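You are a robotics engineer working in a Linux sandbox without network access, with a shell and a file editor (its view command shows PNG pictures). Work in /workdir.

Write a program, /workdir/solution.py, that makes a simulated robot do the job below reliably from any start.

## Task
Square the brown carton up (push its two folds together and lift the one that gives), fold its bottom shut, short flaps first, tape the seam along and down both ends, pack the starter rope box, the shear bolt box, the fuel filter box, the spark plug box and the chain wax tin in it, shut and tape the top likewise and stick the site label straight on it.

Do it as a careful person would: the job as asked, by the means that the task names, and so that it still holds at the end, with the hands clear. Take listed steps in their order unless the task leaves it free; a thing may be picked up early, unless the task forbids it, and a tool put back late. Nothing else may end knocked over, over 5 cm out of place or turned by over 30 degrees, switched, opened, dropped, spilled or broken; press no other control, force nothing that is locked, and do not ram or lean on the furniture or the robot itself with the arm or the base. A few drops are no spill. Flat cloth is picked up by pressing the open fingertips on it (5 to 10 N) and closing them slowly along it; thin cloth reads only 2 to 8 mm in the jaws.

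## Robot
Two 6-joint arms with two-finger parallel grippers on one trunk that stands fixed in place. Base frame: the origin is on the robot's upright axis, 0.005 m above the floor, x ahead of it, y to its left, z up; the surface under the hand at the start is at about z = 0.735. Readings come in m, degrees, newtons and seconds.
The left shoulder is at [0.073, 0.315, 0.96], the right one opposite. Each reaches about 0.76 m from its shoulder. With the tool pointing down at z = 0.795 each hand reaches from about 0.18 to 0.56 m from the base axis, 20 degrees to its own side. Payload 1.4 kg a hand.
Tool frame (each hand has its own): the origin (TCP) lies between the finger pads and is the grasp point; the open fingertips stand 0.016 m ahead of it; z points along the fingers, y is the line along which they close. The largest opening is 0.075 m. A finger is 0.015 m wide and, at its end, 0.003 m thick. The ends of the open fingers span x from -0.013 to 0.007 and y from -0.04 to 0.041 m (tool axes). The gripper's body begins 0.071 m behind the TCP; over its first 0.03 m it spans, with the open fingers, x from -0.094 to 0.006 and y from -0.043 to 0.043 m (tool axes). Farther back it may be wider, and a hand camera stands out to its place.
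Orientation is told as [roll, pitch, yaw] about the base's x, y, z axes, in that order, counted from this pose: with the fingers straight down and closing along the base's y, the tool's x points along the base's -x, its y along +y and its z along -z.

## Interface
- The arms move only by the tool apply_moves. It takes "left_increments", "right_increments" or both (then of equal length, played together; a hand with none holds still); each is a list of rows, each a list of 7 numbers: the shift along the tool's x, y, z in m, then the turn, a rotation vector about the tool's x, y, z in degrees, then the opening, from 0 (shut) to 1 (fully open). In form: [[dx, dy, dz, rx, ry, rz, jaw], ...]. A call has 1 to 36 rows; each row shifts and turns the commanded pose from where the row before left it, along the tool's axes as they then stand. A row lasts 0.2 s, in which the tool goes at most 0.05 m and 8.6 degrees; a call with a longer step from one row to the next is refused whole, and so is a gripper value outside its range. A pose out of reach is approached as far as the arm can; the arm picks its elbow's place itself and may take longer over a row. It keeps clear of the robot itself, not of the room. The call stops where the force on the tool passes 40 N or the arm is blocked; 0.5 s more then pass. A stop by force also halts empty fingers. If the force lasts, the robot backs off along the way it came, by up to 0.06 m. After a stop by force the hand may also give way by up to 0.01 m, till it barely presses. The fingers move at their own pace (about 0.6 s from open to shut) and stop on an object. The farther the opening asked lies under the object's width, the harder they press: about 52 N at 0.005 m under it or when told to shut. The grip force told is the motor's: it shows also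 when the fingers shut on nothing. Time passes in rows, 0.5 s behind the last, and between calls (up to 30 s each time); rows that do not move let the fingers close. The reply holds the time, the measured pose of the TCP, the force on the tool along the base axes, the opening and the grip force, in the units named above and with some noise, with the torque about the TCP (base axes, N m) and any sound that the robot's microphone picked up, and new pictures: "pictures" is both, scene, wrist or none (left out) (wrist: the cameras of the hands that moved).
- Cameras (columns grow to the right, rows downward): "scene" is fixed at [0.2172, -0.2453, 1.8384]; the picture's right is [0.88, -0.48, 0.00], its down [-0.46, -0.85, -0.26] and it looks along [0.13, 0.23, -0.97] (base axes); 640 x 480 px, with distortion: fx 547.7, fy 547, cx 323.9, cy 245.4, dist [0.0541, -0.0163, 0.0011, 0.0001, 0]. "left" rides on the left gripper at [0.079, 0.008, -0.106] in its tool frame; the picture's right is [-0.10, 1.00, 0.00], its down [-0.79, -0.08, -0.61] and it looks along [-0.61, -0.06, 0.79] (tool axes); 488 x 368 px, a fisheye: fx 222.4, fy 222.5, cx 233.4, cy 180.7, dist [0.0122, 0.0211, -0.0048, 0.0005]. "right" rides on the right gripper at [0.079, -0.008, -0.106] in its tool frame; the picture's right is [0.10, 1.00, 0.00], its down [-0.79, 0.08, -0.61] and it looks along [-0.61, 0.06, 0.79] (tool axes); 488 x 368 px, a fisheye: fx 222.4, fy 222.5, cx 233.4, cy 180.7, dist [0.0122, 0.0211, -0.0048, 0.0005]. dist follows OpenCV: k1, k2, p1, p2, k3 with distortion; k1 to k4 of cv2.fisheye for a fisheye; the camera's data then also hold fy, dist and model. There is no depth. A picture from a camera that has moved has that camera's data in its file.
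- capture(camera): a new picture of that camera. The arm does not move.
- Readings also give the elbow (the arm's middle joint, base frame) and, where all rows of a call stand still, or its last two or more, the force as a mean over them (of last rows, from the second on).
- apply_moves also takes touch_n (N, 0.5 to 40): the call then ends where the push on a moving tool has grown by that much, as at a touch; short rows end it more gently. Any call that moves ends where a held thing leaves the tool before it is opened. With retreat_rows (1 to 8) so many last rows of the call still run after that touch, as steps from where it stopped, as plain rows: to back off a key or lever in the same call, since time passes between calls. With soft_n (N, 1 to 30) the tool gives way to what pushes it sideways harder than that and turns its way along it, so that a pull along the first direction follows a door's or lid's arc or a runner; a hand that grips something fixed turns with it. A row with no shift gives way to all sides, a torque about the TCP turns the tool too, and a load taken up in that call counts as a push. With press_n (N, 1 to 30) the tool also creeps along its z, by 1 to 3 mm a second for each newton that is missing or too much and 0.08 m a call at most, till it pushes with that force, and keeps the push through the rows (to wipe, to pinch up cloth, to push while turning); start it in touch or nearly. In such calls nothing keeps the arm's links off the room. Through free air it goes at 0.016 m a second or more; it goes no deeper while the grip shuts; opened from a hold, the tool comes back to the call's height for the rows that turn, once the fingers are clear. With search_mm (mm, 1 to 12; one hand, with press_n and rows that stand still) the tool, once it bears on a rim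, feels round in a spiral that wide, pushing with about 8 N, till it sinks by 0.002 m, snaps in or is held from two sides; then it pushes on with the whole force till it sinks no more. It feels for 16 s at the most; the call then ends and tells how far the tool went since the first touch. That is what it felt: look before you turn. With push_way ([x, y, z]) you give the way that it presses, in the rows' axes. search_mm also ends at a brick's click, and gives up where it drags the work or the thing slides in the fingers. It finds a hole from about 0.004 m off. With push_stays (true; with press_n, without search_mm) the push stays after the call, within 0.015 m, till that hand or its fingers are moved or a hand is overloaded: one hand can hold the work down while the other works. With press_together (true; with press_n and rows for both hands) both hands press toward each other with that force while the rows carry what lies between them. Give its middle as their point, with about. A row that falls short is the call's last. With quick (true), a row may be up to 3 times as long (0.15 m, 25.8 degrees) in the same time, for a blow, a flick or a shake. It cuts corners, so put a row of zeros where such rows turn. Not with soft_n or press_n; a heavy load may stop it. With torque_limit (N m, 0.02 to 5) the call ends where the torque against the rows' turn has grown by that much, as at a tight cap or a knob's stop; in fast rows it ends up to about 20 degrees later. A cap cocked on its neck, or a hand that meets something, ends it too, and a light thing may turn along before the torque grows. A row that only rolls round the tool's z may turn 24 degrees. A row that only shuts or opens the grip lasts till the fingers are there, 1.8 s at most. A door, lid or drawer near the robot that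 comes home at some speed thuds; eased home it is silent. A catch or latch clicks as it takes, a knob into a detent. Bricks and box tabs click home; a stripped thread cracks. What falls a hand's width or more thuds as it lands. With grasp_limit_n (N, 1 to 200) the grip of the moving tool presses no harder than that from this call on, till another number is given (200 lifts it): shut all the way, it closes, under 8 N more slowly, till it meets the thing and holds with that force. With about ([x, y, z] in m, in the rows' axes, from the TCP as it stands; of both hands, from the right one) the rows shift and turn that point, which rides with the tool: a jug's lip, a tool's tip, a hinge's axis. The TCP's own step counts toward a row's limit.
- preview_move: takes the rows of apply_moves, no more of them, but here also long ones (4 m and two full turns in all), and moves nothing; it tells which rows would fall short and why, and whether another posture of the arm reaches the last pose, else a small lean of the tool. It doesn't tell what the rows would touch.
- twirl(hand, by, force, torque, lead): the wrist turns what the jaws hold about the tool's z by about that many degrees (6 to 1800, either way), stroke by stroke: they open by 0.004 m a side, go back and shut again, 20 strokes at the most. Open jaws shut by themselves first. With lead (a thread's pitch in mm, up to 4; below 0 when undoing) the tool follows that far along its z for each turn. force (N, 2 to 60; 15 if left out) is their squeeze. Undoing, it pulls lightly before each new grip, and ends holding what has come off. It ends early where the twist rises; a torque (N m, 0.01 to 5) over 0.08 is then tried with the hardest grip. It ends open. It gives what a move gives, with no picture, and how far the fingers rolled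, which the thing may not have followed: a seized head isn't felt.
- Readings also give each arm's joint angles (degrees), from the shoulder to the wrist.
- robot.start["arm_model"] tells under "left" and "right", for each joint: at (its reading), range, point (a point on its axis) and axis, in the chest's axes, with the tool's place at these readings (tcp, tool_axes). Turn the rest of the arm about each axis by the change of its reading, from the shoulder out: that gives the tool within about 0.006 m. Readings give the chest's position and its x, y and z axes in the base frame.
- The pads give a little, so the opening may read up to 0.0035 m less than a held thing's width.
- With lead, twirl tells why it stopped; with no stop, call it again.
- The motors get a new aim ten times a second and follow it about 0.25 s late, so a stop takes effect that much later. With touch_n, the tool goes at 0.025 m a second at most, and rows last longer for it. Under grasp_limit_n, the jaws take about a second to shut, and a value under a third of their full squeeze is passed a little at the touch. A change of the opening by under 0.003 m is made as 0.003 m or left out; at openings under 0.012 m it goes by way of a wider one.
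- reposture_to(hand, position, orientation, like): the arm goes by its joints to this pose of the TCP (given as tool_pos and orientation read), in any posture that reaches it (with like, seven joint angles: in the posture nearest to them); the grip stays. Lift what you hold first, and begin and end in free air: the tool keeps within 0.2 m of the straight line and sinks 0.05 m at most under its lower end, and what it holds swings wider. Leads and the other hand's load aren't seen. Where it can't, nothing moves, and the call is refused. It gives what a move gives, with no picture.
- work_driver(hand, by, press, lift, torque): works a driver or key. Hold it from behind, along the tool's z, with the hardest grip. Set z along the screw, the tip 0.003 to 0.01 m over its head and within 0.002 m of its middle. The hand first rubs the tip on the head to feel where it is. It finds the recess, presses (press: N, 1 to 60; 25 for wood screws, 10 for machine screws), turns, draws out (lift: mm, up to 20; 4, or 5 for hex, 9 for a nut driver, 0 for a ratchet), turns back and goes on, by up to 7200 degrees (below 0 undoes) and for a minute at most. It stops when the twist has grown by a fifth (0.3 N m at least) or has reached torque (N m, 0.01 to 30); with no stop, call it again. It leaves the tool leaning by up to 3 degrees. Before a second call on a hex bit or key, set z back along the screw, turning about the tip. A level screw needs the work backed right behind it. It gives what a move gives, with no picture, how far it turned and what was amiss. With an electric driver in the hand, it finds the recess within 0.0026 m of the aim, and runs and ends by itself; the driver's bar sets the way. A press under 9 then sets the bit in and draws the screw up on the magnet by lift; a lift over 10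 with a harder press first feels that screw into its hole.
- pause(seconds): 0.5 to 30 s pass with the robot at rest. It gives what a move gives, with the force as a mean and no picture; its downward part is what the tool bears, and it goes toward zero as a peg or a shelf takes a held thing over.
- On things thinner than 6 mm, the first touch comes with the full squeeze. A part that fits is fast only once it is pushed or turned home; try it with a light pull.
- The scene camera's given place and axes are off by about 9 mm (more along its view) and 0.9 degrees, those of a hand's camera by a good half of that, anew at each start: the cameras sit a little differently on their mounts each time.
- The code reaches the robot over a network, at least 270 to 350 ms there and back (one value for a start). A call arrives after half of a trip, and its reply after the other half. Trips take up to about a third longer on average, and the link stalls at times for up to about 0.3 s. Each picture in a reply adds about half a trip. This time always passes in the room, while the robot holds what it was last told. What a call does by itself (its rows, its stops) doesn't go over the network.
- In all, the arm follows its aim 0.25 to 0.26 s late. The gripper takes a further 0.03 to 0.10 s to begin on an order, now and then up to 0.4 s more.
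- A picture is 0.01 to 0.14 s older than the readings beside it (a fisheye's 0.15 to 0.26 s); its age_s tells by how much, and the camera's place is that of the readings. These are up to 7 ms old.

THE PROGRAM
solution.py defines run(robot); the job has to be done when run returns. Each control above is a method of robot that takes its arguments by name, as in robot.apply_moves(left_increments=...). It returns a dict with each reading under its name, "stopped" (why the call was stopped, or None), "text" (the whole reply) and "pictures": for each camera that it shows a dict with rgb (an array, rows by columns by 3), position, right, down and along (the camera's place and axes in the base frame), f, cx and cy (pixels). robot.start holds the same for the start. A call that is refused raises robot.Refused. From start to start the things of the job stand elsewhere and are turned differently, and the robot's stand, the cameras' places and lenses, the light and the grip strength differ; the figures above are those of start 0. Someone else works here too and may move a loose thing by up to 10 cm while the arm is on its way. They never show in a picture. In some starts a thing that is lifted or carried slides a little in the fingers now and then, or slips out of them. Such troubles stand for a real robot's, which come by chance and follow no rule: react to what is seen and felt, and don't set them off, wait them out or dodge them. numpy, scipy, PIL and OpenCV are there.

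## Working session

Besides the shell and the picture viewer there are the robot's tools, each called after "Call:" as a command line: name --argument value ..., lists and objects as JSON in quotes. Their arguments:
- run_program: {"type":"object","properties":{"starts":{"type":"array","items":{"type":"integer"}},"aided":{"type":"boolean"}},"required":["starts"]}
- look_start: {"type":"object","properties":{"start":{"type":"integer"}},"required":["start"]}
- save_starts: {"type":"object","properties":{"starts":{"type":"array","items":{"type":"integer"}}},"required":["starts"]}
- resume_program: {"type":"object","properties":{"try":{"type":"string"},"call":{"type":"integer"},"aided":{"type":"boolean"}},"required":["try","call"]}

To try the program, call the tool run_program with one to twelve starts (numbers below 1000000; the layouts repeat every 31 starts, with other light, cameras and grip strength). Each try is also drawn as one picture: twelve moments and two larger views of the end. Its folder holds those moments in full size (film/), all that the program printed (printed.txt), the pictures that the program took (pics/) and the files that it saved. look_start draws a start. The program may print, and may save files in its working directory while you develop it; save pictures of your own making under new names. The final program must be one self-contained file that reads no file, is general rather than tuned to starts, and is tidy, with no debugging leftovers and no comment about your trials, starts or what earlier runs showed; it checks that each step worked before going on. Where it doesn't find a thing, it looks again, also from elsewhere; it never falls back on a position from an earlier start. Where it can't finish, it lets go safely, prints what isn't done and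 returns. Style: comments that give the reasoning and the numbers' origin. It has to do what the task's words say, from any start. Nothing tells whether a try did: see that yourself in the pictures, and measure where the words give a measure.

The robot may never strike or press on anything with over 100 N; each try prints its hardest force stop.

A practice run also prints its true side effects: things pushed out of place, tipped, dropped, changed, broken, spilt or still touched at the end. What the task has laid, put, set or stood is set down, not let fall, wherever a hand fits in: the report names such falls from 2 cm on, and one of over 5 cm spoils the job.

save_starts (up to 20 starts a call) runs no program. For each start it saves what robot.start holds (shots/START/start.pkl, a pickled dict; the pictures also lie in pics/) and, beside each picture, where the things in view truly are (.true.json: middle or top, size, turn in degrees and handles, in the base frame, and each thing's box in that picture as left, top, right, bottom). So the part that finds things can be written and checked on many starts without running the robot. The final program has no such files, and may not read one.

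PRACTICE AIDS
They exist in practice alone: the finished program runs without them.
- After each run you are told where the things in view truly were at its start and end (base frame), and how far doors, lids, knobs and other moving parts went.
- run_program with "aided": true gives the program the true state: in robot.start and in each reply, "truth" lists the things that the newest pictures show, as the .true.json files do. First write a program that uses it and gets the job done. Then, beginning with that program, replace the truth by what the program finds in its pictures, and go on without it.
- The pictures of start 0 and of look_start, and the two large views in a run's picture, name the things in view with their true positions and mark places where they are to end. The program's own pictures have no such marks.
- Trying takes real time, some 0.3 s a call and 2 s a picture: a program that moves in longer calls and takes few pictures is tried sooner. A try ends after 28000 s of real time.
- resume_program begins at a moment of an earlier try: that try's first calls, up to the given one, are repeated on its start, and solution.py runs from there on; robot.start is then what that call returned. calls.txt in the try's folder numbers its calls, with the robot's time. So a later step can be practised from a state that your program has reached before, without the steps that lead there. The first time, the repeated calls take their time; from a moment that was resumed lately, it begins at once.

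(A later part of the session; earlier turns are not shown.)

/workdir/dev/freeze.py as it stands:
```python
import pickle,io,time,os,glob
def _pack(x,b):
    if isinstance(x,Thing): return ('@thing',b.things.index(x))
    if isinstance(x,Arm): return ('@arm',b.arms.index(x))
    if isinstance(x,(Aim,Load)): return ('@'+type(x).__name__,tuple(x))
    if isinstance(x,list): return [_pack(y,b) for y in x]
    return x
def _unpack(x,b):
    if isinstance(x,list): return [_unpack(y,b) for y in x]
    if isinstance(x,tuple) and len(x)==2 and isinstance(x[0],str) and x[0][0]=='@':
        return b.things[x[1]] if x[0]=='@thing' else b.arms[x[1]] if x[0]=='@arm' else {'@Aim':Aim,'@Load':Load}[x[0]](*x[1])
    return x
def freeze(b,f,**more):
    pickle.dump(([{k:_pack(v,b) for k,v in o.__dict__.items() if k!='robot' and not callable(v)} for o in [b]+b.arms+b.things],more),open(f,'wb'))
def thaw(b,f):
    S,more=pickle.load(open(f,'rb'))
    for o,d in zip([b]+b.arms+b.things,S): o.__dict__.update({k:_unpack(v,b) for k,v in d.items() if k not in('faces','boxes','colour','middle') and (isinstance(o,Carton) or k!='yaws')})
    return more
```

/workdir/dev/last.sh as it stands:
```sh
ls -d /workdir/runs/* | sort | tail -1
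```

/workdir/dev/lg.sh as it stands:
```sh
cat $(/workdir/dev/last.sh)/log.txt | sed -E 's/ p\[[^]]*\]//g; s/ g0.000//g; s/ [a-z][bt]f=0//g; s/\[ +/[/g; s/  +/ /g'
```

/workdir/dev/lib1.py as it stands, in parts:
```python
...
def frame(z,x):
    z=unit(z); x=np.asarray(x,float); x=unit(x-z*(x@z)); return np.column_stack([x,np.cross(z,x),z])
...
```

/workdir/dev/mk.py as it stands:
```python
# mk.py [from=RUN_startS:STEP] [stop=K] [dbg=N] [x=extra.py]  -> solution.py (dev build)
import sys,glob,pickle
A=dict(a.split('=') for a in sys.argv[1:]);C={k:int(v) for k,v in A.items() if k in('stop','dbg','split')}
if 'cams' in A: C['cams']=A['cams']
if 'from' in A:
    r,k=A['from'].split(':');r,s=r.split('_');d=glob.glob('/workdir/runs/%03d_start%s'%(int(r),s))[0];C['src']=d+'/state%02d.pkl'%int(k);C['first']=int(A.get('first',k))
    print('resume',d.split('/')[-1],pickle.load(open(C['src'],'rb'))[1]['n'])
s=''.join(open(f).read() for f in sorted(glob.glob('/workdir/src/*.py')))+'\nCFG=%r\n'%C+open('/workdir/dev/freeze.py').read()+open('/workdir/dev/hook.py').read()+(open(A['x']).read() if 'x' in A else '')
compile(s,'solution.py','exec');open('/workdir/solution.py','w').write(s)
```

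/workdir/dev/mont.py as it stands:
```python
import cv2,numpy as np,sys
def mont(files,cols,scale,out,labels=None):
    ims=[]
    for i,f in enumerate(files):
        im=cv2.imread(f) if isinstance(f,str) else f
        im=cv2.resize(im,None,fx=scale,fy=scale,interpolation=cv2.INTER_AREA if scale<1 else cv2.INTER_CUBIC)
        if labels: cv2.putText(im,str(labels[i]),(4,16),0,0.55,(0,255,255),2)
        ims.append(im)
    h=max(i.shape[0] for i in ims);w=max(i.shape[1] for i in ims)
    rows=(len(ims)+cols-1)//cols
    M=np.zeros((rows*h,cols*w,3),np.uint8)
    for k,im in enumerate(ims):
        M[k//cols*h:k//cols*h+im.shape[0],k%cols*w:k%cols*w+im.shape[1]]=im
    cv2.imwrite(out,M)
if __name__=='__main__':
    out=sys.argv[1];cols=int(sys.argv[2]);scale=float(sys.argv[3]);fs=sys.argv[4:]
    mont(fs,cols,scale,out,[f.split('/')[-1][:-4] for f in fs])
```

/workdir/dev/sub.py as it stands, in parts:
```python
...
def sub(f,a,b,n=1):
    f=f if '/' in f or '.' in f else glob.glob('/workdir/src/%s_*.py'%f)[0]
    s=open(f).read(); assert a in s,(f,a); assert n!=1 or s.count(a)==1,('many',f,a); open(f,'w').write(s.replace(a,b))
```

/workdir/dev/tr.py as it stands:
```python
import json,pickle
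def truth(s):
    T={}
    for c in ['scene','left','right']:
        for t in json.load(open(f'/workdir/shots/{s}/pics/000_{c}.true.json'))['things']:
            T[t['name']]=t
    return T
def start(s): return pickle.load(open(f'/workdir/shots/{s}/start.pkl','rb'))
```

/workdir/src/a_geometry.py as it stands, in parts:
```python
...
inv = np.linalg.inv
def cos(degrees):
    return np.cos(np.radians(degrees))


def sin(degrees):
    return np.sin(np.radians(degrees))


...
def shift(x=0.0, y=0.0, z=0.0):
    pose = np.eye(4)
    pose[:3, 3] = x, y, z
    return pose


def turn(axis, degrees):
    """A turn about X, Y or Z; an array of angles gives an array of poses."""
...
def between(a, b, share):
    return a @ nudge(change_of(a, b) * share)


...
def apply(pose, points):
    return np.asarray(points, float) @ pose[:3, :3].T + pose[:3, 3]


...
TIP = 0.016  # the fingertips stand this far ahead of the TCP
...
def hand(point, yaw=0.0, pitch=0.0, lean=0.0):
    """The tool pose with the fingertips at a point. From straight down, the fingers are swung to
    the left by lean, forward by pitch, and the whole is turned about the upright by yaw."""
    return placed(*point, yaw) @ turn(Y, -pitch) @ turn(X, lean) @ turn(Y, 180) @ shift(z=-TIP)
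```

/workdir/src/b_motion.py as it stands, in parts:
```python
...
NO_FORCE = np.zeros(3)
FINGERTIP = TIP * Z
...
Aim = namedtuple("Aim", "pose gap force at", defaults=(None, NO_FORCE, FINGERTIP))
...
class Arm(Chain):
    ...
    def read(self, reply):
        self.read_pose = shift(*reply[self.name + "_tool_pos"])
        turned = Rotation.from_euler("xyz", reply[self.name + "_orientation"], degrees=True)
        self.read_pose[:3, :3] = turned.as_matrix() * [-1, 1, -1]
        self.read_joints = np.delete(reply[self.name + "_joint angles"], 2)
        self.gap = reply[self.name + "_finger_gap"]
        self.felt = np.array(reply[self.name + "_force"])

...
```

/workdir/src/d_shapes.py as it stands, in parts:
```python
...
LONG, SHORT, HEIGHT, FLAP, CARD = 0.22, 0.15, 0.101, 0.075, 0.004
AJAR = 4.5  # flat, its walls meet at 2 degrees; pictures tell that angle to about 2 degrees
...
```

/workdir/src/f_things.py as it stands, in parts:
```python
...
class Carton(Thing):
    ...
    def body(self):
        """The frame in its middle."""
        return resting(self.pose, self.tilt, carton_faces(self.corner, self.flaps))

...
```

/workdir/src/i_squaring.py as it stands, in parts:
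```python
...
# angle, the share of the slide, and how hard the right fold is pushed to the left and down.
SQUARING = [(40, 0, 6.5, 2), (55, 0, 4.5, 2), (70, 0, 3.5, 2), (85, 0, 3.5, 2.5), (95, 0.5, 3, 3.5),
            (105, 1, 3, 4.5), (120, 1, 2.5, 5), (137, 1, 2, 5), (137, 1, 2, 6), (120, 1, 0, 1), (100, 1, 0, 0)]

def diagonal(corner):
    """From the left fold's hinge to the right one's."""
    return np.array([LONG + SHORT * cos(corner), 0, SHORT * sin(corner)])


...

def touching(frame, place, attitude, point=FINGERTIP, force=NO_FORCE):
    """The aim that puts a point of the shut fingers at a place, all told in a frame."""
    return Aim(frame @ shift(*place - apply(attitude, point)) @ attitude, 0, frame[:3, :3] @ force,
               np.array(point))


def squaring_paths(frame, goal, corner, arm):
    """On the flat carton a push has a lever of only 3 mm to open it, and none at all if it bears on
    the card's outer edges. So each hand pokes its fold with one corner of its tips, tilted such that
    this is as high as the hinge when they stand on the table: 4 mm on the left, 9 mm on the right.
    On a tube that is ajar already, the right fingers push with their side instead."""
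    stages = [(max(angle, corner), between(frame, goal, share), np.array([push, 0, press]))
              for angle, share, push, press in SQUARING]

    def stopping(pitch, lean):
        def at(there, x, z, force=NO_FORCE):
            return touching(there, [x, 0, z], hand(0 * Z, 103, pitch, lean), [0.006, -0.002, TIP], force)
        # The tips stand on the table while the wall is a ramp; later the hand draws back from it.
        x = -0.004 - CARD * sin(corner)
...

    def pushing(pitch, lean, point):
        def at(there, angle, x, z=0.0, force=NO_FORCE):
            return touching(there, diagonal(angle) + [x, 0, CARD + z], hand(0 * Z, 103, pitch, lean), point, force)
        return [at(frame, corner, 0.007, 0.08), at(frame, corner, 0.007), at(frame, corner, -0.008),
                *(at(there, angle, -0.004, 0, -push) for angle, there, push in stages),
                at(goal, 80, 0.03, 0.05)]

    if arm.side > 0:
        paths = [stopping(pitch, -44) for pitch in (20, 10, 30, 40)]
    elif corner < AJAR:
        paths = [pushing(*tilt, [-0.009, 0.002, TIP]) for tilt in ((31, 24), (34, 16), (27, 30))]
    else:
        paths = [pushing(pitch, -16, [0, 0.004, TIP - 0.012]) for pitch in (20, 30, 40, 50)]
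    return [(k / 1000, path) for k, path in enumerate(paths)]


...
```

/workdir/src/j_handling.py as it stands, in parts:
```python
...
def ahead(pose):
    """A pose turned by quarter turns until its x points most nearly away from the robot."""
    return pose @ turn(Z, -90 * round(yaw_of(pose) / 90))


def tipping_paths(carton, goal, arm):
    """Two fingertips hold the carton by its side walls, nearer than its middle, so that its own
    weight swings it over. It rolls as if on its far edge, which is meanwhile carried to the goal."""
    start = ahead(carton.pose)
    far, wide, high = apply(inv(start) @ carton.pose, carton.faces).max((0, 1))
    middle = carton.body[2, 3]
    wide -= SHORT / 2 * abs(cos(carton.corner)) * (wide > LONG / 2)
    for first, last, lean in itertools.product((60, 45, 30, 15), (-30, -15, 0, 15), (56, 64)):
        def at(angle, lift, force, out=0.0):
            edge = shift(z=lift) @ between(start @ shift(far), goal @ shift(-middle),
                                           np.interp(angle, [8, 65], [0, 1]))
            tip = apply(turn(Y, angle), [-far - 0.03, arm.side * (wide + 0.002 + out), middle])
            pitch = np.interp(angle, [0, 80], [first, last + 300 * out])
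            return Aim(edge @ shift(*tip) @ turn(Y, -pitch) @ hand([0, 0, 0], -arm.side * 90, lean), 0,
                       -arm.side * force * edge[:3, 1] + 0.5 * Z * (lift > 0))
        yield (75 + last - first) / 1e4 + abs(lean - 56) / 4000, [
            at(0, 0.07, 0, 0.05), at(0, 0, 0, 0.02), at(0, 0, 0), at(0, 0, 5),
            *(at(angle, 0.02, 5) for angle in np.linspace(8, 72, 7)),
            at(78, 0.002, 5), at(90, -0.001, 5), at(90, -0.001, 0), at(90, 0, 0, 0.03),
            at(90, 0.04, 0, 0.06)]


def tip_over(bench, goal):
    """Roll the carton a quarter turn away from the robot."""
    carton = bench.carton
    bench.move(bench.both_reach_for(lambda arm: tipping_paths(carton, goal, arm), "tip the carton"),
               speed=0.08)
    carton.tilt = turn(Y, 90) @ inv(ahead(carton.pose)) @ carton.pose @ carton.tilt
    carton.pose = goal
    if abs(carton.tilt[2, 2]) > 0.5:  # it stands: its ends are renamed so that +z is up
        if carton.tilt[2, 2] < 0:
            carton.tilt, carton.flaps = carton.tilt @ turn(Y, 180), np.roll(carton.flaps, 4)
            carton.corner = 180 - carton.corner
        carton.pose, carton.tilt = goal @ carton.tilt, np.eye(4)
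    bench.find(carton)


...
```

Call:
resume_program --try "043_start20" --call 31 --aided true

```text
start 20: the program ran to its end; ended at 244 s after 78 calls; force stops 0; side effects: none; picture: runs/065_start20/film.png
truly, at the start (base frame, m): brown carton middle [0.407, -0.016, 0.738], turned -91.0 degrees; starter rope box middle [0.445, 0.27, 0.748], turned 92.0 degrees; brown carton inside top [0.363, -0.015, 0.815], turned -91.0 degrees; shear bolt box middle [0.314, 0.344, 0.751], turned -160.0 degrees; fuel filter box middle [0.381, 0.162, 0.755], turned -12.0 degrees; spark plug box middle [0.392, 0.389, 0.749], turned 100.0 degrees; chain wax tin middle [0.289, -0.526, 0.754], turned -5.0 degrees; site label middle [0.517, 0.196, 0.811], turned -91.0 degrees; brown carton back bottom flap middle [0.315, -0.164, 0.747], turned to 0.0 degrees (shut 90.0, open 0.0); brown carton front bottom flap middle [0.319, -0.014, 0.738], turned to 0.0 degrees (shut 90.0, open 0.0); brown carton back wall middle [0.404, -0.166, 0.747], turned to 178.0 degrees (shut 90.0, open 0.0); brown carton left bottom flap middle [0.323, 0.021, 0.744], turned to 0.0 degrees (shut 90.0, open 0.0); brown carton left wall middle [0.408, 0.019, 0.744], turned to 2.0 degrees (shut 90.0, open 0.0); brown carton back top flap middle [0.493, -0.168, 0.747], turned to 0.0 degrees (shut 90.0, open 0.0); brown carton front top flap middle [0.496, -0.018, 0.738], turned to 0.0 degrees (shut 90.0, open 0.0); brown carton left top flap middle [0.493, 0.017, 0.744], turned to 0.0 degrees (shut 90.0, open 0.0)
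truly, at the end (base frame, m): brown carton middle [0.399, -0.095, 0.738], turned -90.0 degrees; starter rope box middle [0.445, 0.27, 0.748], turned 92.0 degrees; shear bolt box middle [0.314, 0.344, 0.751], turned -160.0 degrees; fuel filter box middle [0.496, 0.388, 0.755], turned 12.0 degrees; spark plug box middle [0.392, 0.389, 0.749], turned 100.0 degrees; chain wax tin middle [0.289, -0.526, 0.754], turned -5.0 degrees; site label middle [0.517, 0.196, 0.811], turned -91.0 degrees; brown carton left wall middle [0.399, -0.004, 0.813], turned to 74.0 degrees (shut 90.0, open 0.0); brown carton left bottom flap middle [0.314, -0.004, 0.813], turned to 0.0 degrees (shut 90.0, open 0.0); brown carton left top flap middle [0.484, -0.003, 0.813], turned to -0.0 degrees (shut 90.0, open 0.0); brown carton right wall middle [0.4, -0.227, 0.812], turned to 74.0 degrees (shut 90.0, open 0.0); brown carton back wall middle [0.4, -0.136, 0.886], turned to 106.0 degrees (shut 90.0, open 0.0); brown carton right bottom flap middle [0.315, -0.228, 0.811], turned to -0.0 degrees (shut 90.0, open 0.0); brown carton right top flap middle [0.485, -0.227, 0.811], turned to -0.0 degrees (shut 90.0, open 0.0); brown carton back bottom flap middle [0.311, -0.137, 0.886], turned to 0.0 degrees (shut 90.0, open 0.0); brown carton back top flap middle [0.488, -0.136, 0.886], turned to 0.1 degrees (shut 90.0, open 0.0)
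truly, parts that move: brown carton back bottom flap turns from 90 (shut) to 0 (open) degrees: 0 at the start, 0 to 0 on the way, 0 at the end; brown carton front bottom flap turns from 90 (shut) to 0 (open) degrees: 0 at the start, 0 to 0.2 on the way, 0.1 at the end; brown carton back wall turns from 90 (shut) to 0 (open) degrees: 178 at the start, 57.2 to 178 on the way, 106 at the end; brown carton left bottom flap turns from 90 (shut) to 0 (open) degrees: 0 at the start, 0 to 0 on the way, 0 at the end; brown carton left wall turns from 90 (shut) to 0 (open) degrees: 2 at the start, 2 to 122.8 on the way, 74 at the end; brown carton back top flap turns from 90 (shut) to 0 (open) degrees: 0 at the start, 0 to 0.1 on the way, 0.1 at the end; brown carton front top flap turns from 90 (shut) to 0 (open) degrees: 0 at the start, 0 to 0.2 on the way, 0.2 at the end; brown carton left top flap turns from 90 (shut) to 0 (open) degrees: 0 at the start, 0 to 0 on the way, -0 at the end
FAIL the carton does not stay square
```

```bash
cd /workdir; sh dev/lg.sh | head -50
```

```text
== 2 square the carton up #31 t=0
 fit #33 carton [0.392 -0.088] [-90 1 0 1 1 -1] m0.91 956 d[-2 1 0] brown=[0.397, -0.015] -90
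gave True 14 |l e[-4 1 -3] 1d F[1 6 8] g0 |r e[-16 18 -4] 5d F[-1 -6 2] g0
 > 2/12 #41 t=113 |l e[-3 1 -2] 1d F[-3 4 4] g0 |r e[-7 6 -3] 2d F[-1 -3 0] g0 lw=57 brown=[0.398, -0.008] -91
 > 4/12 #43 t=117 |l e[-3 -5 -2] 1d F[1 0 -3] g0 |r e[-9 3 -7] 2d F[-2 -3 -1] g0 lw=88 brown=[0.391, -0.012] -95
 > 6/12 #45 t=121 |l e[-5 -1 -3] 1d F[-2 3 0] g0 |r e[-19 1 -14] 4d F[2 -1 0] g0 lw=106 brown=[0.388, -0.084] -95
 > 8/12 #47 t=125 |l e[-4 2 -5] 1d F[1 0 -2] g0 |r e[-19 -10 -19] 5d F[-1 -3 3] g0 lw=103 brown=[0.393, -0.013] -94
 > 10/12 #49 t=128 |l e[-1 6 -5] 2d F[-1 2 1] g0 |r e[-6 -6 -6] 2d F[-1 -1 -1] g0 lw=91 brown=[0.402, -0.044] -91
 > 12/12 #51 t=134 |l e[-2 -1 -1] 0d F[1 -2 -2] g0 |r e[-1 2 -1] 0d F[-1 1 -1] g0 lw=51 brown=[0.401, -0.069] -91
 fit #52 carton NO [0.395 -0.123] [-91 53 0 1 0 -1] m0.51 979 d[1 -18 -1] lw=51 brown=[0.401, -0.069] -91
 fit #52 carton [0.395 -0.114] [-91 51 0 1 1 -1] m0.73 950 d[2 -9 -1] lw=51 brown=[0.401, -0.069] -91
 fit #54 carton [0.394 -0.114] [-91 51 0 1 2 -1] m0.82 845 d[0 0 0] lw=51 brown=[0.401, -0.069] -91
 > 2/13 #57 t=147 |l e[-5 0 -4] 1d F[1 2 5] g0 |r e[-2 4 -1] 0d F[1 -4 6] g0 lw=52 brown=[0.399, -0.059] -90
 > 4/13 #59 t=150 |l e[-3 1 -2] 1d F[1 0 0] g0 |r e[-1 7 0] 1d F[-3 -4 2] g0 lw=74 brown=[0.4, -0.059] -90
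 > 6/13 #61 t=154 |l e[-6 -4 0] 1d F[-2 2 0] g0 |r e[-2 8 -5] 2d F[-2 -3 0] g0 lw=105 brown=[0.398, -0.08] -89
 > 8/13 #63 t=157 |l e[-7 4 -7] 2d F[1 -1 -4] g0 |r e[-4 3 -7] 1d F[-2 -3 2] g0 lw=113 brown=[0.396, -0.067] -89
 > 10/13 #65 t=161 |l e[-7 6 -9] 3d F[1 1 -4] g0 |r e[-6 -5 -7] 2d F[0 -4 4] g0 lw=120 brown=[0.395, -0.043] -90
 > 12/13 #67 t=165 |l e[0 3 -1] 1d F[-2 2 2] g0 |r e[-2 -2 -2] 1d F[2 0 0] g0 lw=99 brown=[0.398, -0.095] -90
 > 13/13 #69 t=169 |l e[-3 1 -1] 0d F[1 -2 -1] g0 |r e[-1 0 0] 0d F[-1 1 -2] g0 lw=68 brown=[0.397, -0.093] -90
 fit #70 carton NO [0.4 -0.118] [-90 67 0 1 3 -1] m0.53 653 d[7 -12 0] lw=68 brown=[0.397, -0.093] -90
 fit #70 carton [0.401 -0.118] [-90 67 0 1 3 -1] m0.59 656 d[7 -12 0] lw=68 brown=[0.397, -0.093] -90
 fit #72 carton [0.393 -0.118] [-90 68 0 1 3 -1] m0.62 685 d[-8 -1 0] lw=68 brown=[0.397, -0.093] -90
 > 2/13 #75 t=181 |l e[-6 1 -3] 1d F[1 2 5] g0 |r e[1 25 -1] 6d F[0 -1 3] g0 lw=79 brown=[0.397, -0.082] -89
 > 4/13 #77 t=184 |l e[-6 1 -3] 1d F[0 -1 0] g0 |r e[-3 15 -5] 4d F[-2 -2 -1] g0 lw=78 brown=[0.397, -0.082] -89
 > 6/13 #79 t=188 |l e[-4 -6 4] 2d F[1 1 -2] g0 |r e[-4 10 -7] 3d F[-2 -3 0] g0 lw=104 brown=[0.394, -0.102] -89
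 > 8/13 #81 t=191 |l e[-5 3 -4] 2d F[1 -1 -2] g0 |r e[-7 2 -7] 2d F[-3 -4 1] g0 lw=115 brown=[0.389, -0.073] -90
 > 10/13 #83 t=195 |l e[-5 6 -5] 2d F[1 1 -2] g0 |r e[-6 -7 -6] 2d F[0 -4 3] g0 lw=121 brown=[0.39, -0.047] -90
 > 12/13 #85 t=199 |l e[0 3 -1] 1d F[-2 2 1] g0 |r e[-2 -2 0] 1d F[3 2 1] g0 lw=100 brown=[0.393, -0.095] -90
 > 13/13 #87 t=203 |l e[-3 -1 0] 0d F[1 -2 -2] g0 |r e[-3 1 -1] 0d F[0 1 -2] g0 lw=71 brown=[0.392, -0.095] -90
 fit #88 carton [0.395 -0.117] [-90 71 0 0 3 -1] m0.58 655 d[2 -12 0] lw=71 brown=[0.392, -0.095] -90
 fit #90 carton NO [0.385 -0.117] [-90 71 0 0 3 -1] m0.54 681 d[-10 0 0] lw=71 brown=[0.392, -0.095] -90
 fit #90 carton NO [0.385 -0.117] [-90 71 0 0 3 -1] m0.54 681 d[-10 0 0] lw=71 brown=[0.392, -0.095] -90
 fit #90 carton [0.386 -0.117] [-90 71 0 0 4 -1] m0.56 675 d[-10 0 0] lw=71 brown=[0.392, -0.095] -90
 fit #92 carton [0.388 -0.117] [-90 71 0 0 4 0] m0.72 719 d[2 0 0] lw=71 brown=[0.392, -0.095] -90
 > 2/13 #95 t=218 |l e[-4 0 -4] 1d F[4 3 4] g0 |r e[1 25 -3] 6d F[0 -1 3] g0 lw=82 brown=[0.392, -0.086] -89
 > 4/13 #97 t=221 |l e[-4 0 -3] 1d F[2 0 0] g0 |r e[-3 15 -6] 4d F[0 0 1] g0 lw=80 brown=[0.392, -0.086] -89
 > 6/13 #99 t=225 |l e[-3 -8 4] 2d F[-1 1 2] g0 |r e[-4 9 -8] 3d F[-2 -3 -1] g0 lw=105 brown=[0.396, -0.106] -89
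 > 8/13 #101 t=229 |l e[-4 3 -4] 1d F[2 0 -2] g0 |r e[-7 1 -8] 2d F[-1 -4 0] g0 lw=115 brown=[0.398, -0.074] -90
 > 10/13 #103 t=232 |l e[-6 5 -6] 2d F[1 1 -4] g0 |r e[-6 -7 -6] 2d F[0 -4 4] g0 lw=122 brown=[0.399, -0.051] -90
 > 12/13 #105 t=236 |l e[0 2 -1] 0d F[-1 2 2] g0 |r e[-3 -2 -1] 1d F[3 1 0] g0 lw=100 brown=[0.399, -0.095] -90
 > 13/13 #107 t=240 |l e[-3 0 -1] 0d F[1 -2 -2] g0 |r e[-1 1 0] 0d F[-1 1 -1] g0 lw=74 brown=[0.399, -0.095] -90
 fit #108 carton [0.397 -0.114] [-90 73 0 0 4 -1] m0.78 637 d[4 -8 0] lw=74 brown=[0.399, -0.095] -90
 FAILED #108 the carton does not stay square
square_up:1528 <- run:1755
 > fail #109 t=244 |l e[-3 0 -1] 0d F[1 -1 -2] g0 |r e[-1 1 0] 0d F[0 1 -1] g0 lw=74 brown=[0.399, -0.095] -90
```

```bash
cd /workdir; cat dev/sub.py; cat > /tmp/e.py <<'E'
exec(open('/workdir/dev/sub.py').read())
sub('i','''SQUARING = [(40, 0, 6.5, 2), (55, 0, 4.5, 2), (70, 0, 3.5, 2), (85, 0, 3.5, 2.5), (95, 0.5, 3, 3.5),
            (105, 1, 3, 4.5), (120, 1, 2.5, 5), (137, 1, 2, 5), (137, 1, 2, 6), (120, 1, 0, 1), (100, 1, 0, 0)]''',
'''SQUARING = [(40, 0, 6.5, 1.5), (55, 0, 4.5, 1.5), (70, 0, 3.5, 1.5), (85, 0.4, 3.5, 2), (100, 1, 3, 2),
            (107, 1, 3, 7), (120, 1, 2, 8), (137, 1, 1, 8), (137, 1, 1, 8), (120, 1, 0, 3), (100, 1, 0, 0)]''')
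sub('i','''point=FINGERTIP, force=NO_FORCE):
    """The aim that puts a point of the shut fingers at a place, all told in a frame."""
    return Aim(frame @ shift(*place - apply(attitude, point)) @ attitude, 0,''','''point=FINGERTIP, force=NO_FORCE, gap=0.0):
    """The aim that puts a point of the fingers at a place, all told in a frame."""
    return Aim(frame @ shift(*place - apply(attitude, point)) @ attitude, gap,''')
sub('i','''    On a tube that is ajar already, the right fingers push with their side instead."""''','''    The right hand is open, so that its other finger can bear down on the tube once it leans over."""''')
sub('i','''    def pushing(pitch, lean, point):
        def at(there, angle, x, z=0.0, force=NO_FORCE):
            return touching(there, diagonal(angle) + [x, 0, CARD + z], hand(0 * Z, 103, pitch, lean), point, force)
        return [at(frame, corner, 0.007, 0.08), at(frame, corner, 0.007), at(frame, corner, -0.008),
                *(at(there, angle, -0.004, 0, -push) for angle, there, push in stages),
                at(goal, 80, 0.03, 0.05)]
''','''    def pushing(pitch, lean):
        gap = 0.017 / sin(lean) / cos(pitch)  # the upper tip is 17 mm higher than the lower one

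        def at(there, angle, x, z=0.0, force=NO_FORCE):
            return touching(there, diagonal(angle) + [x, 0, CARD * (angle < AJAR) + z],
                            hand(0 * Z, 103, pitch, lean), [-0.009, -gap / 2, TIP], force, gap)
        return [at(frame, corner, 0.012, 0.08), at(frame, corner, 0.007 + 0.012 * (corner > AJAR)),
                at(frame, corner, -0.008 * (corner < AJAR)),
                *(at(there, angle, 0, 0, -push) for angle, there, push in stages),
                at(goal, 80, 0.03, 0.05)]
''')
sub('i','''    elif corner < AJAR:
        paths = [pushing(*tilt, [-0.009, 0.002, TIP]) for tilt in ((31, 24), (34, 16), (27, 30))]
    else:
        paths = [pushing(pitch, -16, [0, 0.004, TIP - 0.012]) for pitch in (20, 30, 40, 50)]
''','''    else:
        paths = [pushing(*tilt) for tilt in ((32, 24), (34, 17), (29, 30))]
''')
E
python3 /tmp/e.py; python3 dev/mk.py from=43_20:2 stop=3 dbg=2 split=2 cams=wrist
```

```text
import glob
def sub(f,a,b,n=1):
    f=f if '/' in f or '.' in f else glob.glob('/workdir/src/%s_*.py'%f)[0]
    s=open(f).read(); assert a in s,(f,a); assert n!=1 or s.count(a)==1,('many',f,a); open(f,'w').write(s.replace(a,b))
resume 043_start20 31
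```

Call:
resume_program --try "043_start20" --call 31 --aided true

```text
start 20: the program ran to its end; ended at 135 s after 21 calls; force stops 0; side effects: none; picture: runs/066_start20/film.png
truly, at the start (base frame, m): brown carton middle [0.407, -0.016, 0.738], turned -91.0 degrees; starter rope box middle [0.445, 0.27, 0.748], turned 92.0 degrees; brown carton inside top [0.363, -0.015, 0.815], turned -91.0 degrees; shear bolt box middle [0.314, 0.344, 0.751], turned -160.0 degrees; fuel filter box middle [0.381, 0.162, 0.755], turned -12.0 degrees; spark plug box middle [0.392, 0.389, 0.749], turned 100.0 degrees; chain wax tin middle [0.289, -0.526, 0.754], turned -5.0 degrees; site label middle [0.517, 0.196, 0.811], turned -91.0 degrees; brown carton back bottom flap middle [0.315, -0.164, 0.747], turned to 0.0 degrees (shut 90.0, open 0.0); brown carton front bottom flap middle [0.319, -0.014, 0.738], turned to 0.0 degrees (shut 90.0, open 0.0); brown carton back wall middle [0.404, -0.166, 0.747], turned to 178.0 degrees (shut 90.0, open 0.0); brown carton left bottom flap middle [0.323, 0.021, 0.744], turned to 0.0 degrees (shut 90.0, open 0.0); brown carton left wall middle [0.408, 0.019, 0.744], turned to 2.0 degrees (shut 90.0, open 0.0); brown carton back top flap middle [0.493, -0.168, 0.747], turned to 0.0 degrees (shut 90.0, open 0.0); brown carton front top flap middle [0.496, -0.018, 0.738], turned to 0.0 degrees (shut 90.0, open 0.0); brown carton left top flap middle [0.493, 0.017, 0.744], turned to 0.0 degrees (shut 90.0, open 0.0)
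truly, at the end (base frame, m): brown carton middle [0.4, -0.095, 0.738], turned -92.0 degrees; starter rope box middle [0.445, 0.27, 0.748], turned 92.0 degrees; shear bolt box middle [0.314, 0.344, 0.751], turned -160.0 degrees; fuel filter box middle [0.496, 0.388, 0.755], turned 12.0 degrees; spark plug box middle [0.392, 0.389, 0.749], turned 100.0 degrees; chain wax tin middle [0.289, -0.526, 0.754], turned -5.0 degrees; site label middle [0.517, 0.196, 0.811], turned -91.0 degrees; brown carton left wall middle [0.404, 0.009, 0.815], turned to 84.4 degrees (shut 90.0, open 0.0); brown carton left bottom flap middle [0.319, 0.011, 0.815], turned to 0.6 degrees (shut 90.0, open 0.0); brown carton left top flap middle [0.488, 0.006, 0.815], turned to 0.0 degrees (shut 90.0, open 0.0); brown carton right wall middle [0.396, -0.215, 0.814], turned to 84.4 degrees (shut 90.0, open 0.0); brown carton back wall middle [0.4, -0.11, 0.891], turned to 95.6 degrees (shut 90.0, open 0.0); brown carton right bottom flap middle [0.312, -0.212, 0.814], turned to -0.3 degrees (shut 90.0, open 0.0); brown carton back bottom flap middle [0.311, -0.107, 0.891], turned to 0.1 degrees (shut 90.0, open 0.0); brown carton right top flap middle [0.481, -0.217, 0.814], turned to -0.0 degrees (shut 90.0, open 0.0); brown carton back top flap middle [0.489, -0.113, 0.891], turned to 0.0 degrees (shut 90.0, open 0.0)
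truly, parts that move: brown carton back bottom flap turns from 90 (shut) to 0 (open) degrees: 0 at the start, 0 to 0.1 on the way, 0.1 at the end; brown carton front bottom flap turns from 90 (shut) to 0 (open) degrees: 0 at the start, 0 to 2.1 on the way, 1.3 at the end; brown carton back wall turns from 90 (shut) to 0 (open) degrees: 178 at the start, 45 to 178 on the way, 95.6 at the end; brown carton left bottom flap turns from 90 (shut) to 0 (open) degrees: 0 at the start, 0 to 0.6 on the way, 0.6 at the end; brown carton left wall turns from 90 (shut) to 0 (open) degrees: 2 at the start, 2 to 135 on the way, 84.4 at the end; brown carton back top flap turns from 90 (shut) to 0 (open) degrees: 0 at the start, 0 to 0 on the way, 0 at the end; brown carton front top flap turns from 90 (shut) to 0 (open) degrees: 0 at the start, 0 to 0 on the way, 0 at the end; brown carton left top flap turns from 90 (shut) to 0 (open) degrees: 0 at the start, 0 to 0 on the way, 0 at the end
```

```bash
cd /workdir; sh dev/lg.sh | head -30
```

```text
== 2 square the carton up #31 t=0
 fit #33 carton [0.392 -0.088] [-90 1 0 1 1 -1] m0.90 957 d[-1 0 0] brown=[0.397, -0.015] -90
gave True 14 |l e[-4 0 -3] 1d F[2 5 9] g0 |r e[-13 9 -6] 3d F[0 -8 2] g70
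 > 2/12 #41 t=113 |l e[-4 0 -2] 1d F[-1 2 3] g0 |r e[-9 12 -1] 4d F[0 -4 -1] g70 lw=56 brown=[0.404, -0.009] -91
 > 4/12 #43 t=117 |l e[-6 2 -7] 2d F[0 3 -3] g0 |r e[-9 9 -2] 3d F[-2 -2 0] g70 lw=86 brown=[0.406, -0.039] -90
 > 6/12 #45 t=121 |l e[-10 -4 -2] 2d F[0 0 -3] g0 |r e[-16 5 -11] 4d F[-1 -3 5] g70 fbf=2 lw=110 brown=[0.397, -0.096] -92
 > 8/12 #47 t=124 |l e[-6 6 -9] 2d F[2 1 -2] g0 |r e[-10 0 -3] 3d F[-2 -5 10] g70 lw=135 brown=[0.399, -0.077] -91
 > 10/12 #49 t=128 |l e[0 -1 0] 0d F[-2 1 1] g0 |r e[-10 -2 -8] 3d F[0 1 0] g70 lw=123 brown=[0.396, -0.096] -93
 > 12/12 #51 t=133 |l e[-2 -1 0] 0d F[1 -1 -2] g0 |r e[-1 0 0] 0d F[1 1 -2] g70 lw=84 brown=[0.4, -0.095] -92
 fit #52 carton [0.396 -0.104] [-91 83 1 1 0 -1] m0.78 1011 d[2 2 -2] lw=84 brown=[0.4, -0.095] -92
== END #52 t=134
```

```bash
cd /workdir
cat /tmp/t4.py; cat dev/env.py; cat dev/x_grip.py
```

```text
exec(open('/workdir/dev/env.py').read())
b=watch(dry(state(sys.argv[1],int(sys.argv[2]))))
for n,f in STEPS[int(sys.argv[2]):]:
    t=time.time();f(b);print(n,b.rows,round(time.time()-t,1),b.carton.pose[:2,3],yaw_of(b.carton.pose).round())
# exec'd by offline scripts: loads src + helpers
import sys,glob,pickle,time,os,json
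sys.path.insert(0,'/workdir/dev')
for _f in sorted(glob.glob('/workdir/src/*.py')): exec(compile(open(_f).read(),_f,'exec'))
from tr import truth,start
from mont import mont
np.set_printoptions(precision=3,suppress=True,linewidth=200)
def load_survey(s,cal=True):
    d=glob.glob('/workdir/runs/042_start%d'%s)[0];st,A=pickle.load(open(d+'/survey.pkl','rb'));arms={}
    for n,a in A.items():
        arms[n]=Arm(n,start(s));arms[n].__dict__.update({k:x for k,x in a.items() if k!='shoulder'})
    views=[]
    for x in st:
        v=View.__new__(View);v.__dict__.update(x);v.arm=arms[x['arm']];v.states={arms[n]:q for n,q in x['states'].items()};views.append(v)
    arms=list(arms.values())
    if cal:
        for a,(z,m,sh,cl) in zip(arms,pickle.load(open(d+'/cal.pkl','rb'))): a.zero_error=z;a.mount=m;a.shoulder=shift(*sh-.74*Z);a.cloud=cl-.74*Z
    for v in views: v.place()
    for a in arms: a.grey=balance([v for v in views if v.arm is a])
    return views,arms,d
def drawpoly(im,v,P,col,k=1,closed=True):
    P=np.asarray(P,float);Q=np.vstack([np.linspace(a,b,8) for a,b in zip(P,np.roll(P,-1,0))]);uv=v.pixels(apply(inv(v.pose),Q))
    cv2.polylines(im,[np.int32(((uv+.5)*k-.5)*16)],True,col,1,cv2.LINE_AA,4)
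def big(v,k): return cv2.resize(v.rgb[...,::-1],None,fx=k,fy=k,interpolation=cv2.INTER_CUBIC)

def outline(im,v,faces,col=(255,0,255)):
    cv2.drawContours(im,cv2.findContours(silhouette(v,faces),cv2.RETR_LIST,cv2.CHAIN_APPROX_NONE)[0],-1,col,1)
class FakeRobot:
    class Refused(Exception): pass
    def __init__(s,n): s.start=start(n)
def replay_survey(s):
    views,arms,d=load_survey(s,False);b=Bench(FakeRobot(s));b.left,b.right=b.arms=arms;it=iter(views)
    for v in views:v.maps={}
    b.swing=lambda *a,**k:None;b.look=lambda *a:[next(it),next(it)]
    b.survey();del b.swing,b.look;return b,views
def fake_bench(s):
    f='/workdir/dev/benches/%d.pkl'%s
    if os.path.exists(f):
        b=Bench(FakeRobot(s));thaw(b,f);return b
    b=Bench(FakeRobot(s));T=truth(s);z0=[t for t in T.values() if 'box' in t['name']][0]['foot_top_z'][0]
    for a in b.arms: a.shoulder=Chain(a.side,z0).shoulder;a.aim=Aim(a.links(SURVEY[-1])[-1],0);a.gap=0
    I=T['brown carton inside'];b.carton.pose=placed(*I['top'][:2],0,I['yaw'])@shift(.075,.045)
    for t in b.things[2:]:
        n=[k for k in T if k.endswith(t.name)]
        if n: t.pose=placed(*T[n[0]]['centre'][:2],t.height,T[n[0]]['yaw']+90*(t is b.label))
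    return b
exec(open('/workdir/dev/freeze.py').read())
def LOG(*a): pass
def DBG(*a): pass
def STATE(*a): return ""
CFG={}
def dry(b,verbose=False):
    "make a bench run without a robot: moves succeed at once, things are where expected"
    b.rows=0
    def call(control,**k):
        b.rows+=max([len(v) for n,v in k.items() if n.endswith('increments')]+[0])+4
        for a in b.arms:
            q=a.joints_for(shift(*.02*unit(a.aim.force)*(norm(a.aim.force)>18))@a.aim.pose)[0];a.read_joints=q-a.zero_error-a.strain(q,a.aim)[1]
            if a.aim.gap>0 or not a.load.blocks: a.gap=a.aim.gap
            if 'grasp_limit_n' in k and a.name+'_increments' in k:
                t=min([t for t in b.things if t.pose is not None],key=lambda t:distance_to(t.blocks(),np.r_[a.tip,0][None]));a.gap=t.size[1] if isinstance(t,Good) else .022 if t is b.gun else .003
        return {'stopped':None,'heard':'rip snap'}
    b.call=call;b.look=lambda *a:[None]
    for t in b.things: t.refit=lambda *a,**k:True
    return b
def load_views(run,*ns,state=None):
    d=glob.glob('/workdir/runs/%03d_start%s'%tuple(map(int,run.split('_'))))[0];b=Bench(FakeRobot(0));thaw(b,d+'/'+state+'.pkl' if state else sorted(glob.glob(d+'/state*.pkl'))[-1]);arms={a.name:a for a in b.arms};out=[]
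    for n in ns:
        for f in sorted(glob.glob(d+'/views/%03d_*.pkl'%n)):
            x=pickle.load(open(f,'rb'));v=View.__new__(View);v.__dict__.update(x);v.arm=arms[x['arm']];v.states={arms[k]:q for k,q in x['states'].items()};v.place();out.append(v)
    return b,out
def topview(b,extra=(),k=330):
    im=np.full((int(.95*k),int(1.6*k),3),40,np.uint8)
    def px(P): P=np.asarray(P);return np.int32(np.c_[(.85-P[:,1])*k,(.95-P[:,0])*k])
    def hull(bl): return cv2.convexHull(px(apply(bl[0],np.array(list(itertools.product((-1,1),repeat=3)))*bl[1])))
    if b.table is not None: cv2.fillPoly(im,[px(apply(b.table,TABLE_TOP[0]))],(110,110,110))
    C=dict(white=(230,230,230),card=(100,150,190),gun=(60,60,220),blue=(255,80,0),red=(0,0,255),green=(0,200,0),yellow=(0,230,230),orange=(0,130,255))
    for t in b.things:
        for bl in t.blocks(): cv2.fillPoly(im,[hull(bl)],C[t.colour])
    for bl in list(extra)+CHEST: cv2.polylines(im,[hull(bl)],True,(255,0,255),1)
    return im
def state(run,k):
    d=glob.glob('/workdir/runs/%03d_start%s'%tuple(map(int,run.split('_'))))[0];b=Bench(FakeRobot(0));thaw(b,d+('/state%02d.pkl'%k if k!='f' else '/fail.pkl'));return b
def watch(b):
    "dry bench that prints the least distance between the arms in two-handed moves"
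    m=b.move
    def mv(paths,speed=.12,**k):
        if speed<.2 and max(map(len,paths.values()))>1:
            P={a:paths.get(a,[a.aim]) for a in b.arms};n=max(map(len,P.values()));d=[]
            for i in range(n):
                l,r=(P[a][min(i,len(P[a])-1)] for a in b.arms);A,B=(arm_balls(a.links(a.joints_for(x.pose)[0]),x.gap or 0,a.load) for a,x in zip(b.arms,(l,r)))
                d.append((norm(A[:,None,:3]-B[:,:3])-A[:,3:]-B[:,3]).min())
            if min(d)<.03: print('   arms apart',np.round(np.array(d)*1e3).astype(int))
        return m(paths,speed,**k)
    b.move=mv;return b
def WZ(): return [(n[0],t['centre'][2]) for n,t in sorted(G.seen.items()) if n in('left wall','right wall')]
def extra(b):
    c=b.carton
    for kind,force,d in (('lean',5,.008),('lean',7,.008),('lean',10,.007),('lean',13,.006),('lean',7,.008),('lean',5,.008)):
        def P(arm):
            f=ahead(c.pose)
            R=hand([0,0,0],0,20,-arm.side*52)
            def at(z,F,out=0): return Aim(f@shift(0,arm.side*(.115+out),.085+z-arm.side*d)@R,0,-arm.side*F*(f[:3,1]))
            return [at(.03,0,.04),at(0,0,.02),at(0,0),at(0,force),at(.03,force),at(0,force),at(0,0),at(0,0,.03)]
        paths=b.reach_for(c,lambda:{a:P(a) for a in b.arms})
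        for i,j in ((0,4),(4,5),(5,9)):
            b.move({a:p[i:j] for a,p in paths.items()},speed=.06)
            if j<9: DBG((kind,force,j),2);LOG(WZ())
    b.find(c,b.look())
```

```bash
cd /workdir; cat > /tmp/e.py <<'E'
exec(open('/workdir/dev/sub.py').read())
s=open('src/j_handling.py').read()
a=s.index('def tipping_paths');b=s.index('def tip_over')
s=s[:a]+'''def tipping_paths(carton, goal, arm):
    """Two fingertips hold the carton by its side walls, nearer than its middle, so that its own
    weight swings it over. It rolls as if on its far edge, which is meanwhile carried to the goal.
    The bare tube folds up again at the least push, but stands much the other way: so the right
    fingertip is put higher than the left one."""
    start = ahead(carton.pose)
    far, wide, _ = apply(inv(start) @ carton.pose, carton.faces).max((0, 1))
    middle, bare = carton.body[2, 3], wide > LONG / 2
    wide -= SHORT / 2 * abs(cos(carton.corner)) * bare
    for first, last, lean in itertools.product((60, 45, 30), (-18, -5, 10), (50, 56, 44)):
        def at(angle, lift, force, out=0.0):
            edge = shift(z=lift) @ between(start @ shift(far), goal @ shift(-middle),
                                           np.interp(angle, [8, 65], [0, 1]))
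            tip = [-far - 0.03, arm.side * (wide + 0.002 + out), middle - arm.side * 0.007 * bare]
            return touching(edge, apply(turn(Y, angle), tip),
                            hand(0 * Z, 0, np.interp(angle, [0, 80], [first, last]), -arm.side * lean),
                            force=-arm.side * force * Y + 0.5 * Z * (lift > 0))
        yield (78 + last - first) / 1e4 + abs(lean - 50) / 3000, [
            at(0, 0.07, 0, 0.05), at(0, 0, 0, 0.02), at(0, 0, 0), at(0, 0, 11),
            *(at(angle, 0.02, 11) for angle in np.linspace(8, 72, 7)),
            at(78, 0.002, 11), at(90, -0.001, 8), at(90, -0.001, 0), at(90, 0, 0, 0.03),
            at(90, 0.04, 0, 0.06)]


'''+s[b:]
open('src/j_handling.py','w').write(s)
E
python3 /tmp/e.py; python3 /tmp/t4.py 66_20 3; python3 /tmp/t4.py 46_6 3
```

```text
tip 100 0.5 [ 0.38 -0.1 ] -95.0
   arms apart [301 221 181 160 119  79  54  38  18  12  12  17  12  12  26  49 144 241]
short 176 0.2 [ 0.38 -0.1 ] -95.0
turn 256 0.2 [ 0.38 -0.12] -170.0
   arms apart [222 142 102  82  61  41  22  11  11  13  15  11  11  14  11  68 202]
long 332 0.2 [ 0.38 -0.12] -170.0Traceback (most recent call last):
  File "/tmp/t4.py", line 4, in <module>
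    t=time.time();f(b);print(n,b.rows,round(time.time()-t,1),b.carton.pose[:2,3],yaw_of(b.carton.pose).round())
                  ~^^^
  File "/workdir/src/z_run.py", line 8, in <lambda>
    ("tip", lambda b: tip_over(b, placed(.38, -.1, 0, -5))),
                      ~~~~~~~~^^^^^^^^^^^^^^^^^^^^^^^^^^^^
  File "/workdir/src/j_handling.py", line 37, in tip_over
    bench.move(bench.both_reach_for(lambda arm: tipping_paths(carton, goal, arm), "tip the carton"),
               ~~~~~~~~~~~~~~~~~~~~^^^^^^^^^^^^^^^^^^^^^^^^^^^^^^^^^^^^^^^^^^^^^^^^^^^^^^^^^^^^^^^^
  File "/workdir/src/g_bench.py", line 218, in both_reach_for
    return self.reach_for(self.carton, lambda: {
           ~~~~~~~~~~~~~~^^^^^^^^^^^^^^^^^^^^^^^
        arm: choose_path(arm, options(arm), self.obstacles(self.carton), what) for arm in self.arms})
        ^^^^^^^^^^^^^^^^^^^^^^^^^^^^^^^^^^^^^^^^^^^^^^^^^^^^^^^^^^^^^^^^^^^^^^^^^^^^^^^^^^^^^^^^^^^^^
  File "/workdir/src/g_bench.py", line 207, in reach_for
    paths, before = plan(), thing.pose
                    ~~~~^^
  File "/workdir/src/g_bench.py", line 219, in <lambda>
    arm: choose_path(arm, options(arm), self.obstacles(self.carton), what) for arm in self.arms})
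         ~~~~~~~~~~~^^^^^^^^^^^^^^^^^^^^^^^^^^^^^^^^^^^^^^^^^^^^^^^^^^^^^^
  File "/workdir/src/g_bench.py", line 41, in choose_path
    return choose(options, lambda path: room(arm, path, blocks, load), what)
  File "/workdir/src/g_bench.py", line 36, in choose
    raise Failed(f"there is no room to {what}")
Failed: there is no room to tip the carton
```

```bash
cd /workdir; python3 dev/mk.py from=66_20:3 dbg=2 split=4 cams=both
```

```text
resume 066_start20 52
```

Call:
resume_program --try "066_start20" --call 52 --aided true

```text
start 20: the program ran to its end; ended at 252 s after 50 calls; force stops 0; side effects: none; picture: runs/067_start20/film.png
truly, at the start (base frame, m): brown carton middle [0.407, -0.016, 0.738], turned -91.0 degrees; starter rope box middle [0.445, 0.27, 0.748], turned 92.0 degrees; brown carton inside top [0.363, -0.015, 0.815], turned -91.0 degrees; shear bolt box middle [0.314, 0.344, 0.751], turned -160.0 degrees; fuel filter box middle [0.381, 0.162, 0.755], turned -12.0 degrees; spark plug box middle [0.392, 0.389, 0.749], turned 100.0 degrees; chain wax tin middle [0.289, -0.526, 0.754], turned -5.0 degrees; site label middle [0.517, 0.196, 0.811], turned -91.0 degrees; brown carton back bottom flap middle [0.315, -0.164, 0.747], turned to 0.0 degrees (shut 90.0, open 0.0); brown carton front bottom flap middle [0.319, -0.014, 0.738], turned to 0.0 degrees (shut 90.0, open 0.0); brown carton back wall middle [0.404, -0.166, 0.747], turned to 178.0 degrees (shut 90.0, open 0.0); brown carton left bottom flap middle [0.323, 0.021, 0.744], turned to 0.0 degrees (shut 90.0, open 0.0); brown carton left wall middle [0.408, 0.019, 0.744], turned to 2.0 degrees (shut 90.0, open 0.0); brown carton back top flap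 middle [0.493, -0.168, 0.747], turned to 0.0 degrees (shut 90.0, open 0.0); brown carton front top flap middle [0.496, -0.018, 0.738], turned to 0.0 degrees (shut 90.0, open 0.0); brown carton left top flap middle [0.493, 0.017, 0.744], turned to 0.0 degrees (shut 90.0, open 0.0)
truly, at the end (base frame, m): brown carton middle [0.372, -0.04, 0.863], turned -170.0 degrees; starter rope box middle [0.445, 0.27, 0.748], turned 92.0 degrees; shear bolt box middle [0.314, 0.344, 0.751], turned -160.0 degrees; fuel filter box middle [0.496, 0.388, 0.755], turned 12.0 degrees; spark plug box middle [0.392, 0.389, 0.749], turned 100.0 degrees; chain wax tin middle [0.289, -0.526, 0.754], turned -5.0 degrees; site label middle [0.517, 0.196, 0.811], turned -91.0 degrees; brown carton back bottom flap middle [0.387, -0.163, 0.938], turned to 49.6 degrees (shut 90.0, open 0.0); brown carton front bottom flap middle [0.377, -0.068, 0.938], turned to 49.4 degrees (shut 90.0, open 0.0); brown carton back wall middle [0.392, -0.192, 0.863], turned to 92.6 degrees (shut 90.0, open 0.0); brown carton right bottom flap middle [0.31, -0.13, 0.906], turned to 94.9 degrees (shut 90.0, open 0.0); brown carton left bottom flap middle [0.454, -0.101, 0.905], turned to 96.0 degrees (shut 90.0, open 0.0); brown carton right wall middle [0.272, -0.135, 0.863], turned to 87.4 degrees (shut 90.0, open 0.0); brown carton back top flap middle [0.392, -0.192, 0.774], turned to -0.1 degrees (shut 90.0, open 0.0); brown carton front top flap middle [0.372, -0.04, 0.774], turned to 0.8 degrees (shut 90.0, open 0.0); red tape gun middle [0.423, -0.385, 0.765], turned 5.0 degrees
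truly, parts that move: brown carton back bottom flap turns from 90 (shut) to 0 (open) degrees: 0 at the start, 0 to 90.4 on the way, 49.6 at the end; brown carton front bottom flap turns from 90 (shut) to 0 (open) degrees: 0 at the start, -0.5 to 90.5 on the way, 49.4 at the end; brown carton back wall turns from 90 (shut) to 0 (open) degrees: 178 at the start, 45 to 178 on the way, 92.6 at the end; brown carton left bottom flap turns from 90 (shut) to 0 (open) degrees: 0 at the start, 0 to 170.4 on the way, 96 at the end; brown carton left wall turns from 90 (shut) to 0 (open) degrees: 2 at the start, 2 to 135 on the way, 87.4 at the end; brown carton back top flap turns from 90 (shut) to 0 (open) degrees: 0 at the start, -0.4 to 0.4 on the way, -0.1 at the end; brown carton front top flap turns from 90 (shut) to 0 (open) degrees: 0 at the start, 0 to 1.1 on the way, 0.8 at the end; brown carton left top flap turns from 90 (shut) to 0 (open) degrees: 0 at the start, 0 to 0 on the way, 0 at the end
```

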